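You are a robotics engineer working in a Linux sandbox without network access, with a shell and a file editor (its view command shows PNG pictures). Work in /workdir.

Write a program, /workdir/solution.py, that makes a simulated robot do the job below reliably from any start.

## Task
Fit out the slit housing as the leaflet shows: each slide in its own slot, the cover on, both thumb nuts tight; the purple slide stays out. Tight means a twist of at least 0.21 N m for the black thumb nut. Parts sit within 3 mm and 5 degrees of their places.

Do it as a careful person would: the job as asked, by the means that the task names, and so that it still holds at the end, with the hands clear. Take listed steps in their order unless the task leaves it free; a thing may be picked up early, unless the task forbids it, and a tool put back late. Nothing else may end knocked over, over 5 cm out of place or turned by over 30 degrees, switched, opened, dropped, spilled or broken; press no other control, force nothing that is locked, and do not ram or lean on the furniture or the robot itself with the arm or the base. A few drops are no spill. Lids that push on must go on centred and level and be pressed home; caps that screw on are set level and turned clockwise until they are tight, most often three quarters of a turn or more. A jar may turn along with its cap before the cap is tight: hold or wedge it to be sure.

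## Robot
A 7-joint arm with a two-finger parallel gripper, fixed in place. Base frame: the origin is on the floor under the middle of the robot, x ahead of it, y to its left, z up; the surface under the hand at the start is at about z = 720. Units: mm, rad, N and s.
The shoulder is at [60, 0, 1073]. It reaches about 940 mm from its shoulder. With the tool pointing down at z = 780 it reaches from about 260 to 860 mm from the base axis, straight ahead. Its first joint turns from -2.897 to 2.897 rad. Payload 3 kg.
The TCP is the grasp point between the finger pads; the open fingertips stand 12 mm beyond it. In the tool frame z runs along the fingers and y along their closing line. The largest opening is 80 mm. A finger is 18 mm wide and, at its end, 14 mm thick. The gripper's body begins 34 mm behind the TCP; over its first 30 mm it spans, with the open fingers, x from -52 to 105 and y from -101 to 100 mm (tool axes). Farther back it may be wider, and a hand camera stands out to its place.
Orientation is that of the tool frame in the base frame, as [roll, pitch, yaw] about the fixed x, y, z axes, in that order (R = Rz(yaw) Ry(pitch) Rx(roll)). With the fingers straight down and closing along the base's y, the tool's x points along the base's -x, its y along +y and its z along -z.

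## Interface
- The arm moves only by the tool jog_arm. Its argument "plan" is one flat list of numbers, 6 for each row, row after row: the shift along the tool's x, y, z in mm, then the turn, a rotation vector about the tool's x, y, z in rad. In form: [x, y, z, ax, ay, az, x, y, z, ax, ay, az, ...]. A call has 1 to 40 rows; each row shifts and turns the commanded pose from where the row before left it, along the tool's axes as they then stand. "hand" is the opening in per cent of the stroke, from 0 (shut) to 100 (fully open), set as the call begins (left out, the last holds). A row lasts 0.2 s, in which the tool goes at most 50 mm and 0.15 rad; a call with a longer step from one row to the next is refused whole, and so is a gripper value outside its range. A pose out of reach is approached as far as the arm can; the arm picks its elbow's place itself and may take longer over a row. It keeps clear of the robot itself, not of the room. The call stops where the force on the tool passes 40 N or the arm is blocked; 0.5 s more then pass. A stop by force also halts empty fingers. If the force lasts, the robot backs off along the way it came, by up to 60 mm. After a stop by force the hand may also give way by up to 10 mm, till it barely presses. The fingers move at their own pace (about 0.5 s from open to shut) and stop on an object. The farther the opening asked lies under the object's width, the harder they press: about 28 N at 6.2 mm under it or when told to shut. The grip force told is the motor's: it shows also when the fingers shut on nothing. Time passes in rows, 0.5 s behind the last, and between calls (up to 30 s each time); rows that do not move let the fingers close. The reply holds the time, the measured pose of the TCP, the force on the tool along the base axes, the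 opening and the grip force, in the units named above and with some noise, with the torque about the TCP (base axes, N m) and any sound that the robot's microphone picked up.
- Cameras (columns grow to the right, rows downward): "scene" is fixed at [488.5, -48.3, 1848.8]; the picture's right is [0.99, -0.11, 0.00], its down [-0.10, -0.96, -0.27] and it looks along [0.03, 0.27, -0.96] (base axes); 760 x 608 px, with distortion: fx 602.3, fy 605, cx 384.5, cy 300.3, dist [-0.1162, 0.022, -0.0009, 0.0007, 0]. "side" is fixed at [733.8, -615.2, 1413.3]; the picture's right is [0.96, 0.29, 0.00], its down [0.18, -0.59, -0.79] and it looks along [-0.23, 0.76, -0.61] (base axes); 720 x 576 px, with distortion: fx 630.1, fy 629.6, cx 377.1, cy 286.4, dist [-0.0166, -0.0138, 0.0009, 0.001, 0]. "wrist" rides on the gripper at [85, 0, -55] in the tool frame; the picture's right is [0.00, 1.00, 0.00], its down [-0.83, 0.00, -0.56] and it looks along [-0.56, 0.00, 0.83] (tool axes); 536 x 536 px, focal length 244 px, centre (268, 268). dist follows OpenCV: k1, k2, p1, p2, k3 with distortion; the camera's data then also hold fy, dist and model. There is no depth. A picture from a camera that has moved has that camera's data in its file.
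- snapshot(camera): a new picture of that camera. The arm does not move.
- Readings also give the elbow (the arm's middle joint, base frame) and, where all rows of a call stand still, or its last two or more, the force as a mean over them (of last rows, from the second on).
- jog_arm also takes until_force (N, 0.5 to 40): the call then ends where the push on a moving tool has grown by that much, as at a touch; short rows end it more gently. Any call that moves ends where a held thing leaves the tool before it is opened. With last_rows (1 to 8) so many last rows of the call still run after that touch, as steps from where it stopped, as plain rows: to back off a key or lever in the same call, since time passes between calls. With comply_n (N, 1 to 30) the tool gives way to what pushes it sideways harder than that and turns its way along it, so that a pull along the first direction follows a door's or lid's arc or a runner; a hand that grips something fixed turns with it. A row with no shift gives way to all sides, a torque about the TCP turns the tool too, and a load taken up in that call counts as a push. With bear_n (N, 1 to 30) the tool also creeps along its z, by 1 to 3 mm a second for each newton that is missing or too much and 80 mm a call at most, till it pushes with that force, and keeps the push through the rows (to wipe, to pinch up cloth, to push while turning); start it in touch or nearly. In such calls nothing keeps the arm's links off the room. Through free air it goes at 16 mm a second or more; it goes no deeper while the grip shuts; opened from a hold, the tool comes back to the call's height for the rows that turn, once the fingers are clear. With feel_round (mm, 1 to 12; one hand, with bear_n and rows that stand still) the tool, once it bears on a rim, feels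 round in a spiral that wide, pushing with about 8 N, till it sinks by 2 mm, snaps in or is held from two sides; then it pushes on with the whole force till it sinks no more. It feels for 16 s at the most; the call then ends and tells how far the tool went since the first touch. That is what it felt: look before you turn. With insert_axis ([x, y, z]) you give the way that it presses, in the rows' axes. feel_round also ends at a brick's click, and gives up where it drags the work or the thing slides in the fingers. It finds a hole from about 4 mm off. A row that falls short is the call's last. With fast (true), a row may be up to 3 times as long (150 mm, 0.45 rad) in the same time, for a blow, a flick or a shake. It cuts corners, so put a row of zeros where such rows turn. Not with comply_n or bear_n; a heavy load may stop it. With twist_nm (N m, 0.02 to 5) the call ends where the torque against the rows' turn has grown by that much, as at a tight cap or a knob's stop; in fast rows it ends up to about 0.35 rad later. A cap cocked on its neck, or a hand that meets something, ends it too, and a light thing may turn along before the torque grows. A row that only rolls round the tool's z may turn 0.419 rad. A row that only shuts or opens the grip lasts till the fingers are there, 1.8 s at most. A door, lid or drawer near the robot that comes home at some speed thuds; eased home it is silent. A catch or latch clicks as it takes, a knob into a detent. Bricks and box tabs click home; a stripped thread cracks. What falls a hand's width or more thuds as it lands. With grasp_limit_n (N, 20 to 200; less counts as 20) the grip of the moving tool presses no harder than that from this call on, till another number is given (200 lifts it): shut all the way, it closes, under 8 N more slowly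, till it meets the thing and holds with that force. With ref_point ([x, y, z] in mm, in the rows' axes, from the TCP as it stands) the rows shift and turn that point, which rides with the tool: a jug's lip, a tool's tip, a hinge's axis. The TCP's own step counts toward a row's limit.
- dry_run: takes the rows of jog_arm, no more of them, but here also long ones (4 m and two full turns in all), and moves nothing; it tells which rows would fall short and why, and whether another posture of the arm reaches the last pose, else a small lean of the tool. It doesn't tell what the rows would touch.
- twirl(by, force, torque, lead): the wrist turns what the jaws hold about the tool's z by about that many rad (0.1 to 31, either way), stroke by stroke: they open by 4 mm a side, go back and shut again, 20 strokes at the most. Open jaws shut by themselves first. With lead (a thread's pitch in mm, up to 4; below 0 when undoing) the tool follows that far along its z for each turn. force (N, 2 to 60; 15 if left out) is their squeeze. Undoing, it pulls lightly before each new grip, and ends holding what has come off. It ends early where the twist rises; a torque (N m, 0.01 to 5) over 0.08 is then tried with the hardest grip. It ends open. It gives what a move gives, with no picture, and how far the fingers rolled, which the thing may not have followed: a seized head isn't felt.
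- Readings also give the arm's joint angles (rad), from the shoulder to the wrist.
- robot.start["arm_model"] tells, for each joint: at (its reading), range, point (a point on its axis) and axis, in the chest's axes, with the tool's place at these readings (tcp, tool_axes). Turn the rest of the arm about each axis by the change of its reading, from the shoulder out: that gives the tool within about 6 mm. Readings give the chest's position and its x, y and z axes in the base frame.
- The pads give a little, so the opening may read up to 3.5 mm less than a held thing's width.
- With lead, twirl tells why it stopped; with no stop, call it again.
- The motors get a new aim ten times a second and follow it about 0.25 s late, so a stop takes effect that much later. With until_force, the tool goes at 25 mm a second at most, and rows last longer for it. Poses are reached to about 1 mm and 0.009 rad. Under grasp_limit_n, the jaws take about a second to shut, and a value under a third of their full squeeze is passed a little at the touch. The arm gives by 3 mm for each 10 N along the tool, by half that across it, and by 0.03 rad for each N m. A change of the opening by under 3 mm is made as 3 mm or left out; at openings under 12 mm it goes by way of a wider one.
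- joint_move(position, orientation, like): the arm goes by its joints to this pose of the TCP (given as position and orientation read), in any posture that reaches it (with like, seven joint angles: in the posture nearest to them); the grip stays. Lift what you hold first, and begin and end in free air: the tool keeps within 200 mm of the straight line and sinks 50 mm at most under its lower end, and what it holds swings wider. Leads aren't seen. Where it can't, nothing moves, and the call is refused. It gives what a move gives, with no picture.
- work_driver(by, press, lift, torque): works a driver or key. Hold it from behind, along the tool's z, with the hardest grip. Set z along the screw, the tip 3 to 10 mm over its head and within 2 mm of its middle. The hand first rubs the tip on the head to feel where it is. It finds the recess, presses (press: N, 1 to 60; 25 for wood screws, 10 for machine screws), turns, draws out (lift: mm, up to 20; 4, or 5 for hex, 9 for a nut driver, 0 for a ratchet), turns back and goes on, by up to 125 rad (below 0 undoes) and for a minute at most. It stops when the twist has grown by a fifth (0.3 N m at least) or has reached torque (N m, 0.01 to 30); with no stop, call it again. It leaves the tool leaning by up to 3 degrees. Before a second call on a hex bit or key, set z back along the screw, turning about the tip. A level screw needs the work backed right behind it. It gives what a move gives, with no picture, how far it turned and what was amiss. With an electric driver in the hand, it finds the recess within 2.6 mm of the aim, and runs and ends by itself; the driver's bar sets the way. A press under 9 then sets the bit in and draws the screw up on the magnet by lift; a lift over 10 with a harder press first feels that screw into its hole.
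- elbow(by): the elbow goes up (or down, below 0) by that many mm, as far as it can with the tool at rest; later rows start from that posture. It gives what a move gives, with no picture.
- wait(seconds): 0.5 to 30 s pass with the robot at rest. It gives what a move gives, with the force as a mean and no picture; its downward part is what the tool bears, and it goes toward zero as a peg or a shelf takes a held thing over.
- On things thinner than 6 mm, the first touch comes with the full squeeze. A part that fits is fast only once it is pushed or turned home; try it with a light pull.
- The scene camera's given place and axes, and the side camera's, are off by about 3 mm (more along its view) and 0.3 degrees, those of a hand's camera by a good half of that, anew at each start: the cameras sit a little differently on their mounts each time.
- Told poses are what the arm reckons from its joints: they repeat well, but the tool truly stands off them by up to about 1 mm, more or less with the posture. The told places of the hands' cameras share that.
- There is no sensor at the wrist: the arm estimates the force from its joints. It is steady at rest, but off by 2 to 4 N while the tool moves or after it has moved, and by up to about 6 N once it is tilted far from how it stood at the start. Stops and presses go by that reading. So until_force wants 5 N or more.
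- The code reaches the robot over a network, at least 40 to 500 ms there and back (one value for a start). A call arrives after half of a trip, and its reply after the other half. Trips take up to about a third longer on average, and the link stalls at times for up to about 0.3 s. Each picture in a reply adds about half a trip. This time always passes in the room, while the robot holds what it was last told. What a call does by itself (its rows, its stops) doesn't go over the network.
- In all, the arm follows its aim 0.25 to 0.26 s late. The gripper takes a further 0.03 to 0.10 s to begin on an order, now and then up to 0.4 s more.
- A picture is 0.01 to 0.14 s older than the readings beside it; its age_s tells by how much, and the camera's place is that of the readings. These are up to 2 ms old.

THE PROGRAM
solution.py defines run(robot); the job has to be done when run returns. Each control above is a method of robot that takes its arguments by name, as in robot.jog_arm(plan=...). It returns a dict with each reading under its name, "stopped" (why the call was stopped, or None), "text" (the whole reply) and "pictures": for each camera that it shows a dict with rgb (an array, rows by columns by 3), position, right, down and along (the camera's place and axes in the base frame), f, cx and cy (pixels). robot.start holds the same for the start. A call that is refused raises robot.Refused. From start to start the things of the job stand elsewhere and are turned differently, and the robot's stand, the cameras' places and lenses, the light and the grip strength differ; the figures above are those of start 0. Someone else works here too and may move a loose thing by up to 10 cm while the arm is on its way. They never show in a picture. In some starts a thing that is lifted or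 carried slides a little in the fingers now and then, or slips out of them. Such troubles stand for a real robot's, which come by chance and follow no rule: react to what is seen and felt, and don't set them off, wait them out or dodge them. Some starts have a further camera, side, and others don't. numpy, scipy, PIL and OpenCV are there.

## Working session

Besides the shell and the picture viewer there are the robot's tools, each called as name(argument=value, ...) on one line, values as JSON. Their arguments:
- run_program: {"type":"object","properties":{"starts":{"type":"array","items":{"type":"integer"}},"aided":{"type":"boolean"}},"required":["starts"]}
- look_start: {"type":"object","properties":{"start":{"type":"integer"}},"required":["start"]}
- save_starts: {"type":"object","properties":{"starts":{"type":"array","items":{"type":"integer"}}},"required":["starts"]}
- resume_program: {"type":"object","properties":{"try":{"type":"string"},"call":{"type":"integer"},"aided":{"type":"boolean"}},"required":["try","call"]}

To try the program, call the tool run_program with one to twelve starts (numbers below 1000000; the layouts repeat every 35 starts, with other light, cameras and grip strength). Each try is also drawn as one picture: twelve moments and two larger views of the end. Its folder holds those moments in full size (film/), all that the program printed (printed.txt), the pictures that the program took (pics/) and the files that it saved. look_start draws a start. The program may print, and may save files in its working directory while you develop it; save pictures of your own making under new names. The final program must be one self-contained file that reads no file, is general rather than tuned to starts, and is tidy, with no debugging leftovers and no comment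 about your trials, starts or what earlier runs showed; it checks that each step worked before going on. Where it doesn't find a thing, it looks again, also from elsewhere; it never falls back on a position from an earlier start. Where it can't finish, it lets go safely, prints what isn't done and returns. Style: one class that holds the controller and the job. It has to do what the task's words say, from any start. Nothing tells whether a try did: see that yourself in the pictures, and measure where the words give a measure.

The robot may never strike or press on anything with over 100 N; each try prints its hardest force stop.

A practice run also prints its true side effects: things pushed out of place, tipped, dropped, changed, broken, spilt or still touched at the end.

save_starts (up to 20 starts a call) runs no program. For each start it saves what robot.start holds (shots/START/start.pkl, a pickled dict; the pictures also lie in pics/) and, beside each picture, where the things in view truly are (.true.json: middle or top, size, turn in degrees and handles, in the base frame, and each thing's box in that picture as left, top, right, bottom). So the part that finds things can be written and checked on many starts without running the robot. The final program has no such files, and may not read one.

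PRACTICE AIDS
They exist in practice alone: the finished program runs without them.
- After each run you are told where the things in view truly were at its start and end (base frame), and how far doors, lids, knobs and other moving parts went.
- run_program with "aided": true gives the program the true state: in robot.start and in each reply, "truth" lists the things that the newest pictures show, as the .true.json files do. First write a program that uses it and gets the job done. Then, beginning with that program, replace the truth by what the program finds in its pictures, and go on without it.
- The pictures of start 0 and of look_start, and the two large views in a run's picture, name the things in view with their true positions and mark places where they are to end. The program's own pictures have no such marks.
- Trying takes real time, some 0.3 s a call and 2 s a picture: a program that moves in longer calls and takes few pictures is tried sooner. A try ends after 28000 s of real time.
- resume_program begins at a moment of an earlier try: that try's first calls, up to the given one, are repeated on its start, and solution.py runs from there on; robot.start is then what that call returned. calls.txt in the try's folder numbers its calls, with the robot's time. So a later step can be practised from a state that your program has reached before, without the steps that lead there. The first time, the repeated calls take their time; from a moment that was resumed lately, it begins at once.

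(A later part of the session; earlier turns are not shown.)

run_program(starts=[153,154,155,156,157,158,159,160,161,162,163,164])

```text
start 153: the program ran to its end; ended at 2271 s after 940 calls; force stops 0; side effects: none; picture: runs/086_start153/film.png
truly, at the start (base frame, mm): yellow attenuator slide middle [358.0, 356.0, 729.0], turned -69.0 degrees; green nickel filter slide middle [174.0, 572.0, 725.0], turned -148.0 degrees; red divergence slit slide middle [452.0, 227.0, 728.0], turned 45.0 degrees; blue beam mask slide middle [412.0, 448.0, 725.0], turned -65.0 degrees; white scatter slit slide middle [348.0, 277.0, 725.0], turned 8.0 degrees; brass foil cassette middle [435.0, 593.0, 749.0], turned -43.0 degrees; brass foil cassette middle [195.0, 434.0, 749.0], turned 18.0 degrees; slotted cover middle [813.0, 50.0, 737.0], turned 63.0 degrees; black thumb nut middle [646.0, 105.0, 733.0], turned 140.0 degrees; black thumb nut middle [555.0, 93.0, 733.0], turned -4.0 degrees; purple pinhole slide middle [286.0, 485.0, 759.0], turned -45.0 degrees; slide block middle [297.0, 474.0, 736.0], turned -45.0 degrees
truly, at the end (base frame, mm): yellow attenuator slide middle [478.0, 292.0, 766.0], turned -45.0 degrees; green nickel filter slide middle [496.0, 275.0, 766.0], turned -45.0 degrees; red divergence slit slide middle [513.0, 258.0, 766.0], turned 135.0 degrees; blue beam mask slide middle [530.0, 241.0, 766.0], turned -45.0 degrees; white scatter slit slide middle [547.0, 224.0, 766.0], turned 135.0 degrees; brass foil cassette middle [571.0, 201.0, 766.0], turned -45.0 degrees; brass foil cassette middle [455.0, 316.0, 766.0], turned -45.0 degrees; slotted cover middle [513.0, 258.0, 773.0], turned 135.0 degrees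; black thumb nut middle [603.0, 168.0, 789.0], turned 160.0 degrees; black thumb nut middle [422.0, 349.0, 789.0], turned 140.0 degrees; leaflet middle [671.0, 374.0, 853.0], turned -45.0 degrees; purple pinhole slide middle [285.0, 485.0, 759.0], turned -45.0 degrees; slide block middle [297.0, 473.0, 736.0], turned -45.0 degrees
Setback: the yellow slipped out of the fingers.
Setback: the blue slipped out of the fingers.
Setback: the blue slipped out of the fingers.
Setback: the blue slipped out of the fingers.
Setback: the blue slipped out of the fingers.
Setback: the white has shifted too far in the fingers.
Setback: the fingers missed the second nut.
The slit housing is fitted out.

start 154: the program ran to its end; ended at 1583 s after 693 calls; force stops 0; side effects: none; picture: runs/086_start154/film.png
truly, at the start (base frame, mm): yellow attenuator slide middle [402.0, 574.0, 725.0], turned 128.0 degrees; green nickel filter slide middle [425.0, 332.0, 728.0], turned 45.0 degrees; red divergence slit slide middle [427.0, 666.0, 725.0], turned 129.0 degrees; blue beam mask slide middle [288.0, 665.0, 725.0], turned 142.0 degrees; white scatter slit slide middle [435.0, 251.0, 725.0], turned 177.0 degrees; brass foil cassette middle [243.0, 474.0, 749.0], turned -80.0 degrees; brass foil cassette middle [479.0, 610.0, 749.0], turned -67.0 degrees; slotted cover middle [823.0, 169.0, 737.0], turned 56.0 degrees; black thumb nut middle [538.0, 171.0, 733.0], turned -5.0 degrees; black thumb nut middle [626.0, 137.0, 733.0], turned -27.0 degrees; purple pinhole slide middle [286.0, 556.0, 759.0], turned -45.0 degrees; slide block middle [297.0, 545.0, 736.0], turned -45.0 degrees
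truly, at the end (base frame, mm): yellow attenuator slide middle [479.0, 363.0, 766.0], turned -45.0 degrees; green nickel filter slide middle [496.0, 346.0, 766.0], turned 135.0 degrees; red divergence slit slide middle [513.0, 329.0, 766.0], turned 135.0 degrees; blue beam mask slide middle [529.0, 312.0, 766.0], turned 134.0 degrees; white scatter slit slide middle [546.0, 294.0, 766.0], turned 135.0 degrees; brass foil cassette middle [456.0, 387.0, 766.0], turned -45.0 degrees; brass foil cassette middle [570.0, 272.0, 766.0], turned 135.0 degrees; slotted cover middle [513.0, 328.0, 773.0], turned 135.0 degrees; black thumb nut middle [422.0, 419.0, 789.0], turned 46.0 degrees; black thumb nut middle [603.0, 238.0, 789.0], turned -45.0 degrees; leaflet middle [645.0, 428.0, 853.0], turned -44.0 degrees; purple pinhole slide middle [286.0, 556.0, 759.0], turned -45.0 degrees; slide block middle [297.0, 545.0, 736.0], turned -45.0 degrees
The slit housing is fitted out.

start 155: the program ran to its end; ended at 1536 s after 757 calls; force stops 0; side effects: none; picture: runs/086_start155/film.png
truly, at the start (base frame, mm): yellow attenuator slide middle [573.0, -452.0, 725.0], turned 82.0 degrees; green nickel filter slide middle [525.0, -251.0, 725.0], turned 58.0 degrees; red divergence slit slide middle [337.0, -489.0, 728.0], turned -45.0 degrees; blue beam mask slide middle [488.0, -308.0, 725.0], turned -83.0 degrees; white scatter slit slide middle [468.0, -404.0, 728.0], turned -125.0 degrees; brass foil cassette middle [713.0, -302.0, 749.0], turned -107.0 degrees; brass foil cassette middle [601.0, -207.0, 749.0], turned -95.0 degrees; slotted cover middle [121.0, -824.0, 737.0], turned -67.0 degrees; black thumb nut middle [238.0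, -523.0, 733.0], turned 122.0 degrees; black thumb nut middle [207.0, -612.0, 733.0], turned 121.0 degrees; purple pinhole slide middle [591.0, -321.0, 759.0], turned -135.0 degrees; slide block middle [580.0, -332.0, 736.0], turned -135.0 degrees; leaflet middle [467.0, -701.0, 853.0], turned -132.0 degrees
truly, at the end (base frame, mm): yellow attenuator slide middle [398.0, -514.0, 766.0], turned -135.0 degrees; green nickel filter slide middle [381.0, -531.0, 766.0], turned 45.0 degrees; red divergence slit slide middle [364.0, -548.0, 766.0], turned 45.0 degrees; blue beam mask slide middle [347.0, -565.0, 766.0], turned 45.0 degrees; white scatter slit slide middle [330.0, -582.0, 766.0], turned 45.0 degrees; brass foil cassette middle [422.0, -491.0, 766.0], turned 45.0 degrees; brass foil cassette middle [307.0, -606.0, 766.0], turned -135.0 degrees; slotted cover middle [364.0, -549.0, 773.0], turned 45.0 degrees; black thumb nut middle [455.0, -457.0, 789.0], turned 25.0 degrees; black thumb nut middle [274.0, -639.0, 789.0], turned 11.0 degrees; leaflet middle [467.0, -701.0, 853.0], turned -132.0 degrees; purple pinhole slide middle [591.0, -321.0, 759.0], turned -135.0 degrees; slide block middle [580.0, -332.0, 736.0], turned -135.0 degrees
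Setback: the white is not where it was.
Setback: the second nut is not where it was.
The slit housing is fitted out.

start 156: the program ran to its end; ended at 1782 s after 732 calls; force stops 0; side effects: none; picture: runs/086_start156/film.png
truly, at the start (base frame, mm): yellow attenuator slide middle [510.0, 584.0, 725.0], turned -113.0 degrees; green nickel filter slide middle [323.0, 378.0, 725.0], turned -171.0 degrees; red divergence slit slide middle [545.0, 181.0, 725.0], turned 89.0 degrees; blue beam mask slide middle [467.0, 485.0, 725.0], turned 96.0 degrees; white scatter slit slide middle [288.0, 441.0, 725.0], turned -38.0 degrees; brass foil cassette middle [501.0, 662.0, 749.0], turned -35.0 degrees; brass foil cassette middle [379.0, 340.0, 749.0], turned 177.0 degrees; slotted cover middle [863.0, 123.0, 737.0], turned 47.0 degrees; black thumb nut middle [659.0, 88.0, 733.0], turned 16.0 degrees; black thumb nut middle [580.0, 71.0, 733.0], turned -80.0 degrees; purple pinhole slide middle [356.0, 485.0, 759.0], turned -45.0 degrees; slide block middle [368.0, 474.0, 736.0], turned -45.0 degrees
truly, at the end (base frame, mm): yellow attenuator slide middle [549.0, 292.0, 766.0], turned -45.0 degrees; green nickel filter slide middle [567.0, 275.0, 766.0], turned -45.0 degrees; red divergence slit slide middle [584.0, 258.0, 766.0], turned 135.0 degrees; blue beam mask slide middle [601.0, 241.0, 766.0], turned -45.0 degrees; white scatter slit slide middle [617.0, 225.0, 766.0], turned 135.0 degrees; brass foil cassette middle [526.0, 316.0, 766.0], turned -45.0 degrees; brass foil cassette middle [641.0, 201.0, 766.0], turned 135.0 degrees; slotted cover middle [584.0, 258.0, 773.0], turned 135.0 degrees; black thumb nut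 middle [674.0, 168.0, 789.0], turned 133.0 degrees; black thumb nut middle [493.0, 349.0, 789.0], turned -46.0 degrees; leaflet middle [701.0, 386.0, 853.0], turned -46.0 degrees; purple pinhole slide middle [356.0, 485.0, 759.0], turned -45.0 degrees; slide block middle [368.0, 474.0, 736.0], turned -45.0 degrees; cover rest middle [863.0, 123.0, 727.0], turned -43.0 degrees
The slit housing is fitted out.

start 157: the program ran to its end; ended at 1426 s after 695 calls; force stops 0; side effects: none; picture: runs/086_start157/film.png
truly, at the start (base frame, mm): yellow attenuator slide middle [268.0, 339.0, 725.0], turned 36.0 degrees; green nickel filter slide middle [395.0, 617.0, 725.0], turned 50.0 degrees; red divergence slit slide middle [400.0, 263.0, 725.0], turned 101.0 degrees; blue beam mask slide middle [158.0, 496.0, 725.0], turned 86.0 degrees; white scatter slit slide middle [303.0, 607.0, 725.0], turned -31.0 degrees; brass foil cassette middle [366.0, 522.0, 749.0], turned 141.0 degrees; brass foil cassette middle [115.0, 621.0, 749.0], turned 72.0 degrees; slotted cover middle [731.0, 73.0, 737.0], turned 52.0 degrees; black thumb nut middle [464.0, 170.0, 733.0], turned -67.0 degrees; black thumb nut middle [622.0, 109.0, 733.0], turned -175.0 degrees; purple pinhole slide middle [250.0, 520.0, 759.0], turned -45.0 degrees; slide block middle [262.0, 509.0, 736.0], turned -45.0 degrees; leaflet middle [610.0, 411.0, 853.0], turned -48.0 degrees
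truly, at the end (base frame, mm): yellow attenuator slide middle [444.0, 328.0, 766.0], turned -45.0 degrees; green nickel filter slide middle [460.0, 310.0, 766.0], turned -45.0 degrees; red divergence slit slide middle [478.0, 294.0, 766.0], turned 135.0 degrees; blue beam mask slide middle [495.0, 277.0, 766.0], turned 135.0 degrees; white scatter slit slide middle [511.0, 260.0, 766.0], turned 135.0 degrees; brass foil cassette middle [535.0, 236.0, 766.0], turned -45.0 degrees; brass foil cassette middle [420.0, 351.0, 766.0], turned 135.0 degrees; slotted cover middle [477.0, 294.0, 773.0], turned 135.0 degrees; black thumb nut middle [387.0, 384.0, 789.0], turned -14.0 degrees; black thumb nut middle [568.0, 203.0, 789.0], turned -92.0 degrees; leaflet middle [610.0, 411.0, 853.0], turned -48.0 degrees; purple pinhole slide middle [250.0, 520.0, 759.0], turned -45.0 degrees; slide block middle [262.0, 509.0, 736.0], turned -45.0 degrees; cover rest middle [731.0, 73.0, 727.0], turned -38.0 degrees
The slit housing is fitted out.

start 158: the program ran to its end; ended at 1401 s after 702 calls; force stops 0; side effects: none; picture: runs/086_start158/film.png
truly, at the start (base frame, mm): yellow attenuator slide middle [257.0, 359.0, 725.0], turned -125.0 degrees; green nickel filter slide middle [350.0, 492.0, 727.0], turned -45.0 degrees; red divergence slit slide middle [276.0, 701.0, 725.0], turned 85.0 degrees; blue beam mask slide middle [339.0, 626.0, 725.0], turned 47.0 degrees; white scatter slit slide middle [341.0, 312.0, 725.0], turned 140.0 degrees; brass foil cassette middle [223.0, 415.0, 749.0], turned -136.0 degrees; brass foil cassette middle [297.0, 285.0, 749.0], turned -133.0 degrees; slotted cover middle [724.0, 130.0, 737.0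], turned 33.0 degrees; black thumb nut middle [551.0, 174.0, 733.0], turned -161.0 degrees; black thumb nut middle [452.0, 227.0, 733.0], turned 125.0 degrees; cover rest middle [724.0, 130.0, 727.0], turned -57.0 degrees
truly, at the end (base frame, mm): yellow attenuator slide middle [408.0, 362.0, 766.0], turned 135.0 degrees; green nickel filter slide middle [425.0, 346.0, 766.0], turned -45.0 degrees; red divergence slit slide middle [442.0, 329.0, 766.0], turned 135.0 degrees; blue beam mask slide middle [459.0, 312.0, 766.0], turned 135.0 degrees; white scatter slit slide middle [476.0, 295.0, 766.0], turned 135.0 degrees; brass foil cassette middle [385.0, 386.0, 766.0], turned -45.0 degrees; brass foil cassette middle [499.0, 271.0, 766.0], turned -45.0 degrees; slotted cover middle [442.0, 330.0, 773.0], turned 135.0 degrees; black thumb nut middle [532.0, 238.0, 789.0], turned 167.0 degrees; black thumb nut middle [351.0, 419.0, 789.0], turned 159.0 degrees; leaflet middle [601.0, 445.0, 853.0], turned -45.0 degrees; purple pinhole slide middle [215.0, 556.0, 759.0], turned -45.0 degrees; slide block middle [226.0, 544.0, 736.0], turned -45.0 degrees; cover rest middle [724.0, 130.0, 727.0], turned -57.0 degrees
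Setback: the green slipped out of the fingers.
The slit housing is fitted out.

start 159: the program ran to its end; ended at 1566 s after 781 calls; force stops 0; side effects: none; picture: runs/086_start159/film.png
truly, at the start (base frame, mm): yellow attenuator slide middle [380.0, 375.0, 728.0], turned 44.0 degrees; green nickel filter slide middle [286.0, 707.0, 725.0], turned 89.0 degrees; red divergence slit slide middle [111.0, 596.0, 725.0], turned 49.0 degrees; blue beam mask slide middle [115.0, 643.0, 725.0], turned -8.0 degrees; white scatter slit slide middle [329.0, 467.0, 727.0], turned -47.0 degrees; brass foil cassette middle [268.0, 450.0, 749.0], turned -44.0 degrees; brass foil cassette middle [181.0, 527.0, 749.0], turned 58.0 degrees; slotted cover middle [820.0, 191.0, 737.0], turned 29.0 degrees; black thumb nut middle [615.0, 175.0, 733.0], turned 51.0 degrees; black thumb nut middle [470.0, 243.0, 733.0], turned 96.0 degrees; purple pinhole slide middle [250.0, 591.0, 759.0], turned -45.0 degrees; slide block middle [262.0, 580.0, 736.0], turned -45.0 degrees; leaflet middle [635.0, 480.0, 853.0], turned -45.0 degrees
truly, at the end (base frame, mm): yellow attenuator slide middle [443.0, 398.0, 766.0], turned -45.0 degrees; green nickel filter slide middle [460.0, 382.0, 766.0], turned 135.0 degrees; red divergence slit slide middle [478.0, 364.0, 766.0], turned 135.0 degrees; blue beam mask slide middle [494.0, 348.0, 766.0], turned 135.0 degrees; white scatter slit slide middle [511.0, 330.0, 766.0], turned 135.0 degrees; brass foil cassette middle [535.0, 307.0, 766.0], turned 135.0 degrees; brass foil cassette middle [420.0, 421.0, 766.0], turned -45.0 degrees; slotted cover middle [477.0, 364.0, 773.0], turned 135.0 degrees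; black thumb nut middle [568.0, 274.0, 789.0], turned 77.0 degrees; black thumb nut middle [387.0, 455.0, 789.0], turned 145.0 degrees; leaflet middle [635.0, 480.0, 853.0], turned -45.0 degrees; purple pinhole slide middle [250.0, 591.0, 759.0], turned -45.0 degrees; slide block middle [262.0, 580.0, 736.0], turned -45.0 degrees
The slit housing is fitted out.

start 160: the program ran to its end; ended at 1480 s after 726 calls; force stops 0; side effects: none; picture: runs/086_start160/film.png
truly, at the start (base frame, mm): yellow attenuator slide middle [476.0, 279.0, 725.0], turned -17.0 degrees; green nickel filter slide middle [499.0, 505.0, 725.0], turned -125.0 degrees; red divergence slit slide middle [245.0, 656.0, 725.0], turned -9.0 degrees; blue beam mask slide middle [358.0, 376.0, 725.0], turned 69.0 degrees; white scatter slit slide middle [386.0, 721.0, 725.0], turned 42.0 degrees; brass foil cassette middle [587.0, 676.0, 749.0], turned 164.0 degrees; brass foil cassette middle [222.0, 572.0, 749.0], turned -90.0 degrees; slotted cover middle [918.0, 170.0, 737.0], turned 46.0 degrees; black thumb nut middle [617.0, 206.0, 733.0], turned 60.0 degrees; black thumb nut middle [759.0, 179.0, 733.0], turned -93.0 degrees
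truly, at the end (base frame, mm): yellow attenuator slide middle [550.0, 363.0, 766.0], turned -45.0 degrees; green nickel filter slide middle [566.0, 346.0, 766.0], turned -45.0 degrees; red divergence slit slide middle [583.0, 330.0, 766.0], turned 135.0 degrees; blue beam mask slide middle [601.0, 312.0, 766.0], turned 135.0 degrees; white scatter slit slide middle [618.0, 295.0, 766.0], turned 135.0 degrees; brass foil cassette middle [641.0, 272.0, 766.0], turned 135.0 degrees; brass foil cassette middle [526.0, 386.0, 766.0], turned -45.0 degrees; slotted cover middle [583.0, 330.0, 773.0], turned 135.0 degrees; black thumb nut middle [493.0, 419.0, 789.0], turned 51.0 degrees; black thumb nut middle [674.0, 238.0, 789.0], turned 12.0 degrees; leaflet middle [742.0, 445.0, 853.0], turned -45.0 degrees; purple pinhole slide middle [356.0, 556.0, 759.0], turned -45.0 degrees; slide block middle [368.0, 545.0, 736.0], turned -45.0 degrees
The slit housing is fitted out.

start 161: the program ran to its end; ended at 1394 s after 681 calls; force stops 0; side effects: none; picture: runs/086_start161/film.png
truly, at the start (base frame, mm): yellow attenuator slide middle [384.0, 623.0, 725.0], turned 149.0 degrees; green nickel filter slide middle [336.0, 711.0, 725.0], turned -89.0 degrees; red divergence slit slide middle [255.0, 465.0, 725.0], turned 161.0 degrees; blue beam mask slide middle [207.0, 691.0, 725.0], turned 7.0 degrees; white scatter slit slide middle [417.0, 507.0, 725.0], turned 130.0 degrees; brass foil cassette middle [399.0, 748.0, 749.0], turned -174.0 degrees; brass foil cassette middle [512.0, 672.0, 749.0], turned -127.0 degrees; slotted cover middle [843.0, 130.0, 737.0], turned 31.0 degrees; black thumb nut middle [590.0, 151.0,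 733.0], turned 51.0 degrees; black thumb nut middle [628.0, 85.0, 733.0], turned -53.0 degrees
truly, at the end (base frame, mm): yellow attenuator slide middle [478.0, 363.0, 766.0], turned -45.0 degrees; green nickel filter slide middle [496.0, 346.0, 766.0], turned 135.0 degrees; red divergence slit slide middle [513.0, 329.0, 766.0], turned 135.0 degrees; blue beam mask slide middle [530.0, 312.0, 766.0], turned 135.0 degrees; white scatter slit slide middle [546.0, 294.0, 766.0], turned 135.0 degrees; brass foil cassette middle [456.0, 386.0, 766.0], turned 135.0 degrees; brass foil cassette middle [570.0, 272.0, 766.0], turned -45.0 degrees; slotted cover middle [512.0, 329.0, 773.0], turned 135.0 degrees; black thumb nut middle [422.0, 419.0, 789.0], turned 43.0 degrees; black thumb nut middle [603.0, 238.0, 789.0], turned 31.0 degrees; leaflet middle [691.0, 414.0, 853.0], turned -46.0 degrees; purple pinhole slide middle [284.0, 555.0, 759.0], turned -46.0 degrees; slide block middle [296.0, 544.0, 736.0], turned -46.0 degrees
The slit housing is fitted out.

start 162: the program ran to its end; ended at 1407 s after 675 calls; force stops 0; side effects: none; picture: runs/086_start162/film.png
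truly, at the start (base frame, mm): yellow attenuator slide middle [482.0, 46.0, 727.0], turned 0.0 degrees; green nickel filter slide middle [607.0, 31.0, 728.0], turned -174.0 degrees; red divergence slit slide middle [647.0, 324.0, 725.0], turned -67.0 degrees; blue beam mask slide middle [443.0, 6.0, 725.0], turned 152.0 degrees; white scatter slit slide middle [463.0, 245.0, 725.0], turned 64.0 degrees; brass foil cassette middle [678.0, 160.0, 749.0], turned 166.0 degrees; brass foil cassette middle [457.0, 136.0, 749.0], turned -34.0 degrees; slotted cover middle [605.0, -440.0, 737.0], turned 15.0 degrees; black thumb nut middle [479.0, -129.0, 733.0], turned 74.0 degrees; black thumb nut middle [434.0, -237.0, 733.0], turned 35.0 degrees; leaflet middle [739.0, -110.0, 853.0], turned -90.0 degrees; cover rest middle [605.0, -440.0, 727.0], turned -75.0 degrees
truly, at the end (base frame, mm): yellow attenuator slide middle [545.0, -33.0, 766.0], turned 90.0 degrees; green nickel filter slide middle [545.0, -57.0, 766.0], turned 90.0 degrees; red divergence slit slide middle [545.0, -80.0, 766.0], turned 90.0 degrees; blue beam mask slide middle [545.0, -104.0, 766.0], turned 90.0 degrees; white scatter slit slide middle [545.0, -128.0, 766.0], turned 90.0 degrees; brass foil cassette middle [545.0, 0.0, 766.0], turned -91.0 degrees; brass foil cassette middle [545.0, -162.0, 766.0], turned -90.0 degrees; slotted cover middle [545.0, -79.0, 773.0], turned 90.0 degrees; black thumb nut middle [545.0, 48.0, 789.0], turned 108.0 degrees; black thumb nut middle [545.0, -208.0, 789.0], turned -35.0 degrees; leaflet middle [739.0, -110.0, 853.0], turned -90.0 degrees; purple pinhole slide middle [545.0, 241.0, 759.0], turned -90.0 degrees; slide block middle [545.0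, 225.0, 736.0], turned -90.0 degrees
The slit housing is fitted out.

start 163: the program ran to its end; ended at 1341 s after 616 calls; force stops 0; side effects: none; picture: runs/086_start163/film.png
truly, at the start (base frame, mm): yellow attenuator slide middle [328.0, 652.0, 725.0], turned -159.0 degrees; green nickel filter slide middle [206.0, 603.0, 748.0], turned -62.0 degrees; red divergence slit slide middle [287.0, 361.0, 725.0], turned 149.0 degrees; blue beam mask slide middle [423.0, 223.0, 725.0], turned 55.0 degrees; white scatter slit slide middle [269.0, 407.0, 725.0], turned 147.0 degrees; brass foil cassette middle [334.0, 545.0, 749.0], turned -13.0 degrees; brass foil cassette middle [164.0, 485.0, 749.0], turned 180.0 degrees; slotted cover middle [773.0, 150.0, 737.0], turned 45.0 degrees; black thumb nut middle [554.0, 134.0, 733.0], turned 168.0 degrees; black thumb nut middle [863.0, 111.0, 733.0], turned 177.0 degrees; leaflet middle [609.0, 409.0, 853.0], turned -41.0 degrees
truly, at the end (base frame, mm): yellow attenuator slide middle [443.0, 327.0, 766.0], turned -45.0 degrees; green nickel filter slide middle [460.0, 310.0, 766.0], turned 135.0 degrees; red divergence slit slide middle [478.0, 294.0, 766.0], turned 135.0 degrees; blue beam mask slide middle [494.0, 276.0, 766.0], turned 135.0 degrees; white scatter slit slide middle [511.0, 260.0, 766.0], turned 135.0 degrees; brass foil cassette middle [535.0, 236.0, 766.0], turned 134.0 degrees; brass foil cassette middle [421.0, 351.0, 766.0], turned -45.0 degrees; slotted cover middle [477.0, 292.0, 773.0], turned 135.0 degrees; black thumb nut middle [387.0, 384.0, 789.0], turned -170.0 degrees; black thumb nut middle [568.0, 203.0, 789.0], turned -11.0 degrees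; leaflet middle [609.0, 409.0, 853.0], turned -41.0 degrees; purple pinhole slide middle [250.0, 520.0, 759.0], turned -45.0 degrees; slide block middle [262.0, 509.0, 736.0], turned -45.0 degrees; cover rest middle [774.0, 150.0, 727.0], turned -45.0 degrees
The slit housing is fitted out.

start 164: the program ran to its end; ended at 1481 s after 699 calls; force stops 0; side effects: none; picture: runs/086_start164/film.png
truly, at the start (base frame, mm): yellow attenuator slide middle [693.0, 311.0, 730.0], turned -137.0 degrees; green nickel filter slide middle [279.0, 525.0, 725.0], turned 71.0 degrees; red divergence slit slide middle [551.0, 567.0, 725.0], turned 95.0 degrees; blue beam mask slide middle [594.0, 405.0, 727.0], turned -135.0 degrees; white scatter slit slide middle [377.0, 408.0, 725.0], turned 106.0 degrees; brass foil cassette middle [323.0, 627.0, 749.0], turned -8.0 degrees; brass foil cassette middle [460.0, 335.0, 749.0], turned 46.0 degrees; slotted cover middle [915.0, 116.0, 737.0], turned 29.0 degrees; black thumb nut middle [702.0, 133.0, 733.0], turned 128.0 degrees; black thumb nut middle [594.0, 218.0, 733.0], turned 96.0 degrees; purple pinhole slide middle [392.0, 521.0, 759.0], turned -45.0 degrees; slide block middle [403.0, 509.0, 736.0], turned -45.0 degrees
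truly, at the end (base frame, mm): yellow attenuator slide middle [585.0, 327.0, 766.0], turned 135.0 degrees; green nickel filter slide middle [602.0, 310.0, 766.0], turned -45.0 degrees; red divergence slit slide middle [618.0, 293.0, 766.0], turned 135.0 degrees; blue beam mask slide middle [636.0, 277.0, 766.0], turned 135.0 degrees; white scatter slit slide middle [653.0, 260.0, 766.0], turned 135.0 degrees; brass foil cassette middle [561.0, 351.0, 766.0], turned -45.0 degrees; brass foil cassette middle [676.0, 236.0, 766.0], turned 135.0 degrees; slotted cover middle [619.0, 293.0, 773.0], turned 135.0 degrees; black thumb nut middle [709.0, 203.0, 789.0], turned -169.0 degrees; black thumb nut middle [528.0, 384.0, 789.0], turned 129.0 degrees; leaflet middle [777.0, 409.0, 853.0], turned -45.0 degrees; purple pinhole slide middle [392.0, 521.0, 759.0], turned -45.0 degrees; slide block middle [403.0, 509.0, 736.0], turned -45.0 degrees; cover rest middle [914.0, 117.0, 727.0], turned -61.0 degrees
The slit housing is fitted out.
```

View /workdir/runs/086_start153/film.png

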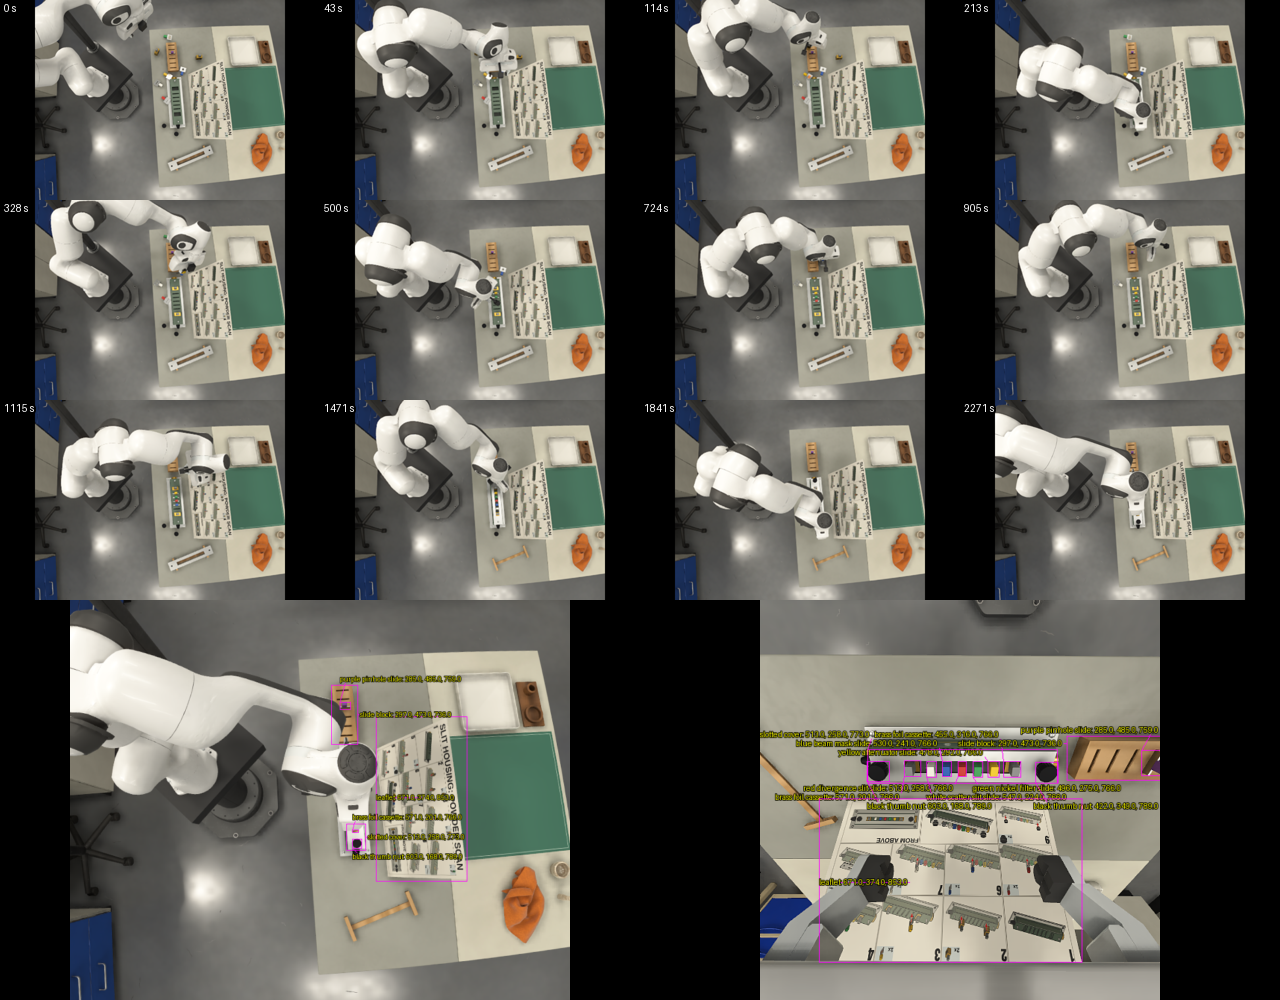

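```bash
cd /workdir; cp solution.py final_086.py; cmp final_086.py runs/086_start164/solution.py && echo same; python3 - <<'E'
for n in range(153,165):
    L=[l.split() for l in open(f'runs/086_start{n}/calls.txt')]
    T=[float(l[1]) for l in L]; out=[]
    tw=[i for i,l in enumerate(L) if l[3]=='twirl']
    for i in tw:
        k=i+1
        while L[k][3]=='jog_arm': k+=1
        if L[k][3]=='joint_move': out.append([(int(L[m][0]),round(T[m]-T[m-1],1)) for m in range(k-4,k)])
    print(n,len(tw),out)
E
```

```text
same
153 9 [[(769, 1.6), (770, 4.9), (771, 1.6), (772, 1.9)], [(924, 1.7), (925, 4.8), (926, 1.8), (927, 1.8)]]
154 8 [[(570, 1.4), (571, 4.5), (572, 1.6), (573, 1.7)], [(678, 1.4), (679, 4.6), (680, 2.4), (681, 1.6)]]
155 8 [[(617, 1.2), (618, 4.4), (619, 1.4), (620, 1.4)], [(741, 1.1), (742, 4.4), (743, 1.4), (744, 1.5)]]
156 8 [[(593, 1.6), (594, 4.8), (595, 1.7), (596, 2.0)], [(716, 1.6), (717, 4.8), (718, 2.0), (719, 2.0)]]
157 8 [[(561, 1.2), (562, 4.4), (563, 1.4), (564, 1.5)], [(680, 1.2), (681, 4.3), (682, 2.3), (683, 1.5)]]
158 7 [[(579, 1.1), (580, 4.4), (581, 1.4), (582, 1.4)], [(687, 1.2), (688, 4.4), (689, 1.3), (690, 1.6)]]
159 8 [[(660, 1.2), (661, 4.3), (662, 1.4), (663, 1.5)], [(766, 1.1), (767, 4.4), (768, 1.4), (769, 1.5)]]
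160 8 [[(608, 1.2), (609, 4.7), (610, 1.4), (611, 1.6)], [(712, 1.3), (713, 4.5), (714, 2.2), (715, 1.7)]]
161 9 [[(547, 1.2), (548, 4.3), (549, 1.4), (550, 1.5)], [(666, 1.2), (667, 4.3), (668, 1.4), (669, 1.5)]]
162 9 [[(535, 1.2), (536, 4.5), (537, 1.4), (538, 1.5)], [(658, 1.3), (659, 4.4), (660, 1.4), (661, 1.5)]]
163 7 [[(502, 1.3), (503, 4.5), (504, 2.0), (505, 1.7)], [(601, 1.3), (602, 4.7), (603, 1.6), (604, 1.7)]]
164 8 [[(576, 1.3), (577, 4.5), (578, 1.6), (579, 1.6)], [(683, 1.4), (684, 4.7), (685, 1.5), (686, 1.6)]]
```

```bash
cd /workdir; cat > solution.py <<'E'
import numpy as np
def run(robot):
    def stroke():
        return np.array([robot.jog_arm(plan=[0,0,0,0,0,0.055]*2)["wrist_torque"][2] for _ in range(10)])
    print("grip", robot.start["width"], robot.start["gripper_force"])
    held = stroke()
    robot.jog_arm(plan=[0.0]*18, hand=52)
    robot.jog_arm(plan=[0,0,0,0,0,-0.11]*10)
    free = stroke()
    print("twist", np.round(np.median(free) - held, 2), "free", free)
E
```

```text
(no output)
```

resume_program(try="086_start164", call=683)

```text
start 164: the program ran to its end; ended at 1486 s after 22 calls; force stops 0; side effects: none; picture: runs/087_start164/film.png
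truly, at the start (base frame, mm): yellow attenuator slide middle [693.0, 311.0, 730.0], turned -137.0 degrees; green nickel filter slide middle [279.0, 525.0, 725.0], turned 71.0 degrees; red divergence slit slide middle [551.0, 567.0, 725.0], turned 95.0 degrees; blue beam mask slide middle [594.0, 405.0, 727.0], turned -135.0 degrees; white scatter slit slide middle [377.0, 408.0, 725.0], turned 106.0 degrees; brass foil cassette middle [323.0, 627.0, 749.0], turned -8.0 degrees; brass foil cassette middle [460.0, 335.0, 749.0], turned 46.0 degrees; slotted cover middle [915.0, 116.0, 737.0], turned 29.0 degrees; black thumb nut middle [702.0, 133.0, 733.0], turned 128.0 degrees; black thumb nut middle [594.0, 218.0, 733.0], turned 96.0 degrees; purple pinhole slide middle [392.0, 521.0, 759.0], turned -45.0 degrees; slide block middle [403.0, 509.0, 736.0], turned -45.0 degrees
truly, at the end (base frame, mm): yellow attenuator slide middle [585.0, 327.0, 766.0], turned 135.0 degrees; green nickel filter slide middle [602.0, 310.0, 766.0], turned -45.0 degrees; red divergence slit slide middle [618.0, 293.0, 766.0], turned 135.0 degrees; blue beam mask slide middle [636.0, 277.0, 766.0], turned 135.0 degrees; white scatter slit slide middle [653.0, 260.0, 766.0], turned 135.0 degrees; brass foil cassette middle [561.0, 351.0, 766.0], turned -45.0 degrees; brass foil cassette middle [676.0, 236.0, 766.0], turned 135.0 degrees; slotted cover middle [619.0, 293.0, 773.0], turned 135.0 degrees; black thumb nut middle [709.0, 203.0, 789.0], turned -169.0 degrees; black thumb nut middle [528.0, 384.0, 789.0], turned 129.0 degrees; leaflet middle [777.0, 409.0, 853.0], turned -45.0 degrees; cover rest middle [914.0, 117.0, 727.0], turned -61.0 degrees; slide block middle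 [403.0, 509.0, 736.0], turned -45.0 degrees; purple pinhole slide middle [392.0, 521.0, 759.0], turned -45.0 degrees
grip 26.8 23.6
twist [-0.25 -0.17 -0.15 -0.2  -0.12 -0.31 -0.26 -0.14 -0.12 -0.3 ] free [-0.01  0.02  0.08  0.08  0.05  0.09  0.18  0.05  0.    0.04]
```

resume_program(try="086_start163", call=502)

```text
start 163: the program ran to its end; ended at 1035 s after 22 calls; force stops 0; side effects: none; picture: runs/088_start163/film.png
truly, at the start (base frame, mm): yellow attenuator slide middle [328.0, 652.0, 725.0], turned -159.0 degrees; green nickel filter slide middle [206.0, 603.0, 748.0], turned -62.0 degrees; red divergence slit slide middle [287.0, 361.0, 725.0], turned 149.0 degrees; blue beam mask slide middle [423.0, 223.0, 725.0], turned 55.0 degrees; white scatter slit slide middle [269.0, 407.0, 725.0], turned 147.0 degrees; brass foil cassette middle [334.0, 545.0, 749.0], turned -13.0 degrees; brass foil cassette middle [164.0, 485.0, 749.0], turned 180.0 degrees; slotted cover middle [773.0, 150.0, 737.0], turned 45.0 degrees; black thumb nut middle [554.0, 134.0, 733.0], turned 168.0 degrees; black thumb nut middle [863.0, 111.0, 733.0], turned 177.0 degrees; leaflet middle [609.0, 409.0, 853.0], turned -41.0 degrees
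truly, at the end (base frame, mm): yellow attenuator slide middle [443.0, 327.0, 766.0], turned -45.0 degrees; green nickel filter slide middle [460.0, 310.0, 766.0], turned 135.0 degrees; red divergence slit slide middle [478.0, 294.0, 766.0], turned 135.0 degrees; blue beam mask slide middle [494.0, 276.0, 766.0], turned 135.0 degrees; white scatter slit slide middle [511.0, 260.0, 766.0], turned 135.0 degrees; brass foil cassette middle [535.0, 236.0, 766.0], turned 134.0 degrees; brass foil cassette middle [421.0, 351.0, 766.0], turned -45.0 degrees; slotted cover middle [477.0, 292.0, 773.0], turned 135.0 degrees; black thumb nut middle [387.0, 384.0, 789.0], turned -171.0 degrees; black thumb nut middle [863.0, 111.0, 733.0], turned 177.0 degrees; slide block middle [262.0, 509.0, 736.0], turned -45.0 degrees; purple pinhole slide middle [250.0, 520.0, 759.0], turned -45.0 degrees; leaflet middle [609.0, 409.0, 853.0], turned -41.0 degrees
grip 26.6 21.7
twist [-0.25 -0.04 -0.05  0.08 -0.17 -0.06  0.01 -0.04  0.01 -0.34] free [ 0.01 -0.02  0.05  0.04 -0.03  0.09  0.02  0.02  0.09  0.07]
```

resume_program(try="086_start157", call=680)

```text
start 157: the program ran to its end; ended at 1428 s after 22 calls; force stops 0; side effects: none; picture: runs/089_start157/film.png
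truly, at the start (base frame, mm): yellow attenuator slide middle [268.0, 339.0, 725.0], turned 36.0 degrees; green nickel filter slide middle [395.0, 617.0, 725.0], turned 50.0 degrees; red divergence slit slide middle [400.0, 263.0, 725.0], turned 101.0 degrees; blue beam mask slide middle [158.0, 496.0, 725.0], turned 86.0 degrees; white scatter slit slide middle [303.0, 607.0, 725.0], turned -31.0 degrees; brass foil cassette middle [366.0, 522.0, 749.0], turned 141.0 degrees; brass foil cassette middle [115.0, 621.0, 749.0], turned 72.0 degrees; slotted cover middle [731.0, 73.0, 737.0], turned 52.0 degrees; black thumb nut middle [464.0, 170.0, 733.0], turned -67.0 degrees; black thumb nut middle [622.0, 109.0, 733.0], turned -175.0 degrees; purple pinhole slide middle [250.0, 520.0, 759.0], turned -45.0 degrees; slide block middle [262.0, 509.0, 736.0], turned -45.0 degrees; leaflet middle [610.0, 411.0, 853.0], turned -48.0 degrees
truly, at the end (base frame, mm): yellow attenuator slide middle [444.0, 328.0, 766.0], turned -45.0 degrees; green nickel filter slide middle [460.0, 310.0, 766.0], turned -45.0 degrees; red divergence slit slide middle [478.0, 294.0, 766.0], turned 135.0 degrees; blue beam mask slide middle [495.0, 277.0, 766.0], turned 135.0 degrees; white scatter slit slide middle [511.0, 260.0, 766.0], turned 135.0 degrees; brass foil cassette middle [535.0, 236.0, 766.0], turned -45.0 degrees; brass foil cassette middle [420.0, 351.0, 766.0], turned 135.0 degrees; slotted cover middle [477.0, 294.0, 773.0], turned 135.0 degrees; black thumb nut middle [387.0, 384.0, 789.0], turned -14.0 degrees; black thumb nut middle [568.0, 203.0, 789.0], turned -93.0 degrees; leaflet middle [610.0, 411.0, 853.0], turned -48.0 degrees; cover rest middle [731.0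, 73.0, 727.0], turned -38.0 degrees; slide block middle [262.0, 509.0, 736.0], turned -45.0 degrees
grip 27.2 31.0
twist [-0.24  0.04 -0.22 -0.54 -0.34 -0.2  -0.2  -0.46 -0.16 -0.28] free [-0.04 -0.04 -0.09  0.13 -0.09 -0.03  0.03  0.06 -0.17 -0.03]
```

```bash
cd /workdir; cp final_086.py solution.py; cmp solution.py runs/086_start164/solution.py && cmp solution.py core.py && echo restored; grep -c "" solution.py; grep -n "open(\|pickle\|truth\|imwrite\|np.load\|np.save" solution.py; grep -n "^class \|^def run\|print(" solution.py
```

```text
restored
1962
399:class SlitHousingJob:
1921:                print(f"Setback: {setback}.")
1948:            print("Nothing is done: the bench could not be made out.")
1958:        print("Not done: " + ", ".join(left) + "." if left else "The slit housing is fitted out.")
1961:def run(robot):
```

```bash
cd /workdir; cat > solution.py <<'E'
import numpy as np
def run(robot):
    def stroke(n):
        return np.array([robot.jog_arm(plan=[0,0,0,0,0,0.015])["wrist_torque"][2] for _ in range(n)])
    held = stroke(70)
    print("grip with no limit", robot.jog_arm(plan=[0.0]*18, hand=0, grasp_limit_n=200)["gripper_force"])
    robot.jog_arm(plan=[0.0]*18, hand=52)
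    robot.jog_arm(plan=[0,0,0,0,0,-0.105]*10)
    free = stroke(40)
    np.set_printoptions(linewidth=200, suppress=True)
    print("twist", np.round(held - np.median(free), 2), "\nfree", np.median(free), free.std())
E
```

```text
(no output)
```

resume_program(try="086_start163", call=502)

```text
start 163: the program ran to its end; ended at 1119 s after 113 calls; force stops 0; side effects: none; picture: runs/090_start163/film.png
truly, at the start (base frame, mm): yellow attenuator slide middle [328.0, 652.0, 725.0], turned -159.0 degrees; green nickel filter slide middle [206.0, 603.0, 748.0], turned -62.0 degrees; red divergence slit slide middle [287.0, 361.0, 725.0], turned 149.0 degrees; blue beam mask slide middle [423.0, 223.0, 725.0], turned 55.0 degrees; white scatter slit slide middle [269.0, 407.0, 725.0], turned 147.0 degrees; brass foil cassette middle [334.0, 545.0, 749.0], turned -13.0 degrees; brass foil cassette middle [164.0, 485.0, 749.0], turned 180.0 degrees; slotted cover middle [773.0, 150.0, 737.0], turned 45.0 degrees; black thumb nut middle [554.0, 134.0, 733.0], turned 168.0 degrees; black thumb nut middle [863.0, 111.0, 733.0], turned 177.0 degrees; leaflet middle [609.0, 409.0, 853.0], turned -41.0 degrees
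truly, at the end (base frame, mm): yellow attenuator slide middle [443.0, 327.0, 766.0], turned -45.0 degrees; green nickel filter slide middle [460.0, 310.0, 766.0], turned 135.0 degrees; red divergence slit slide middle [478.0, 294.0, 766.0], turned 135.0 degrees; blue beam mask slide middle [494.0, 276.0, 766.0], turned 135.0 degrees; white scatter slit slide middle [511.0, 260.0, 766.0], turned 135.0 degrees; brass foil cassette middle [535.0, 236.0, 766.0], turned 134.0 degrees; brass foil cassette middle [421.0, 351.0, 766.0], turned -45.0 degrees; slotted cover middle [477.0, 292.0, 773.0], turned 135.0 degrees; black thumb nut middle [387.0, 384.0, 789.0], turned -172.0 degrees; black thumb nut middle [863.0, 111.0, 733.0], turned 177.0 degrees; slide block middle [262.0, 509.0, 736.0], turned -45.0 degrees; purple pinhole slide middle [250.0, 520.0, 759.0], turned -45.0 degrees; leaflet middle [609.0, 409.0, 853.0], turned -41.0 degrees
grip with no limit 21.9
twist [ 0.28  0.23  0.26  0.27  0.28  0.22  0.26  0.25  0.2   0.16  0.21  0.15  0.05  0.2   0.17  0.18  0.13  0.04  0.03  0.04 -0.02 -0.04 -0.03 -0.1  -0.02  0.    0.03 -0.05  0.07  0.   -0.01  0.02  0.12
  0.18  0.28  0.31  0.26  0.4   0.31  0.27  0.19  0.27  0.18  0.14  0.13  0.09  0.11  0.13  0.09  0.08  0.09  0.14  0.03  0.14  0.02  0.03  0.12  0.07  0.19  0.17  0.13  0.1   0.09  0.15  0.1  -0.03
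 -0.02 -0.01  0.03  0.08] 
free 0.02 0.061868812821970334
```

```bash
cd /workdir; cp final_086.py solution.py; cmp solution.py runs/086_start164/solution.py && echo restored
```

```text
restored
```

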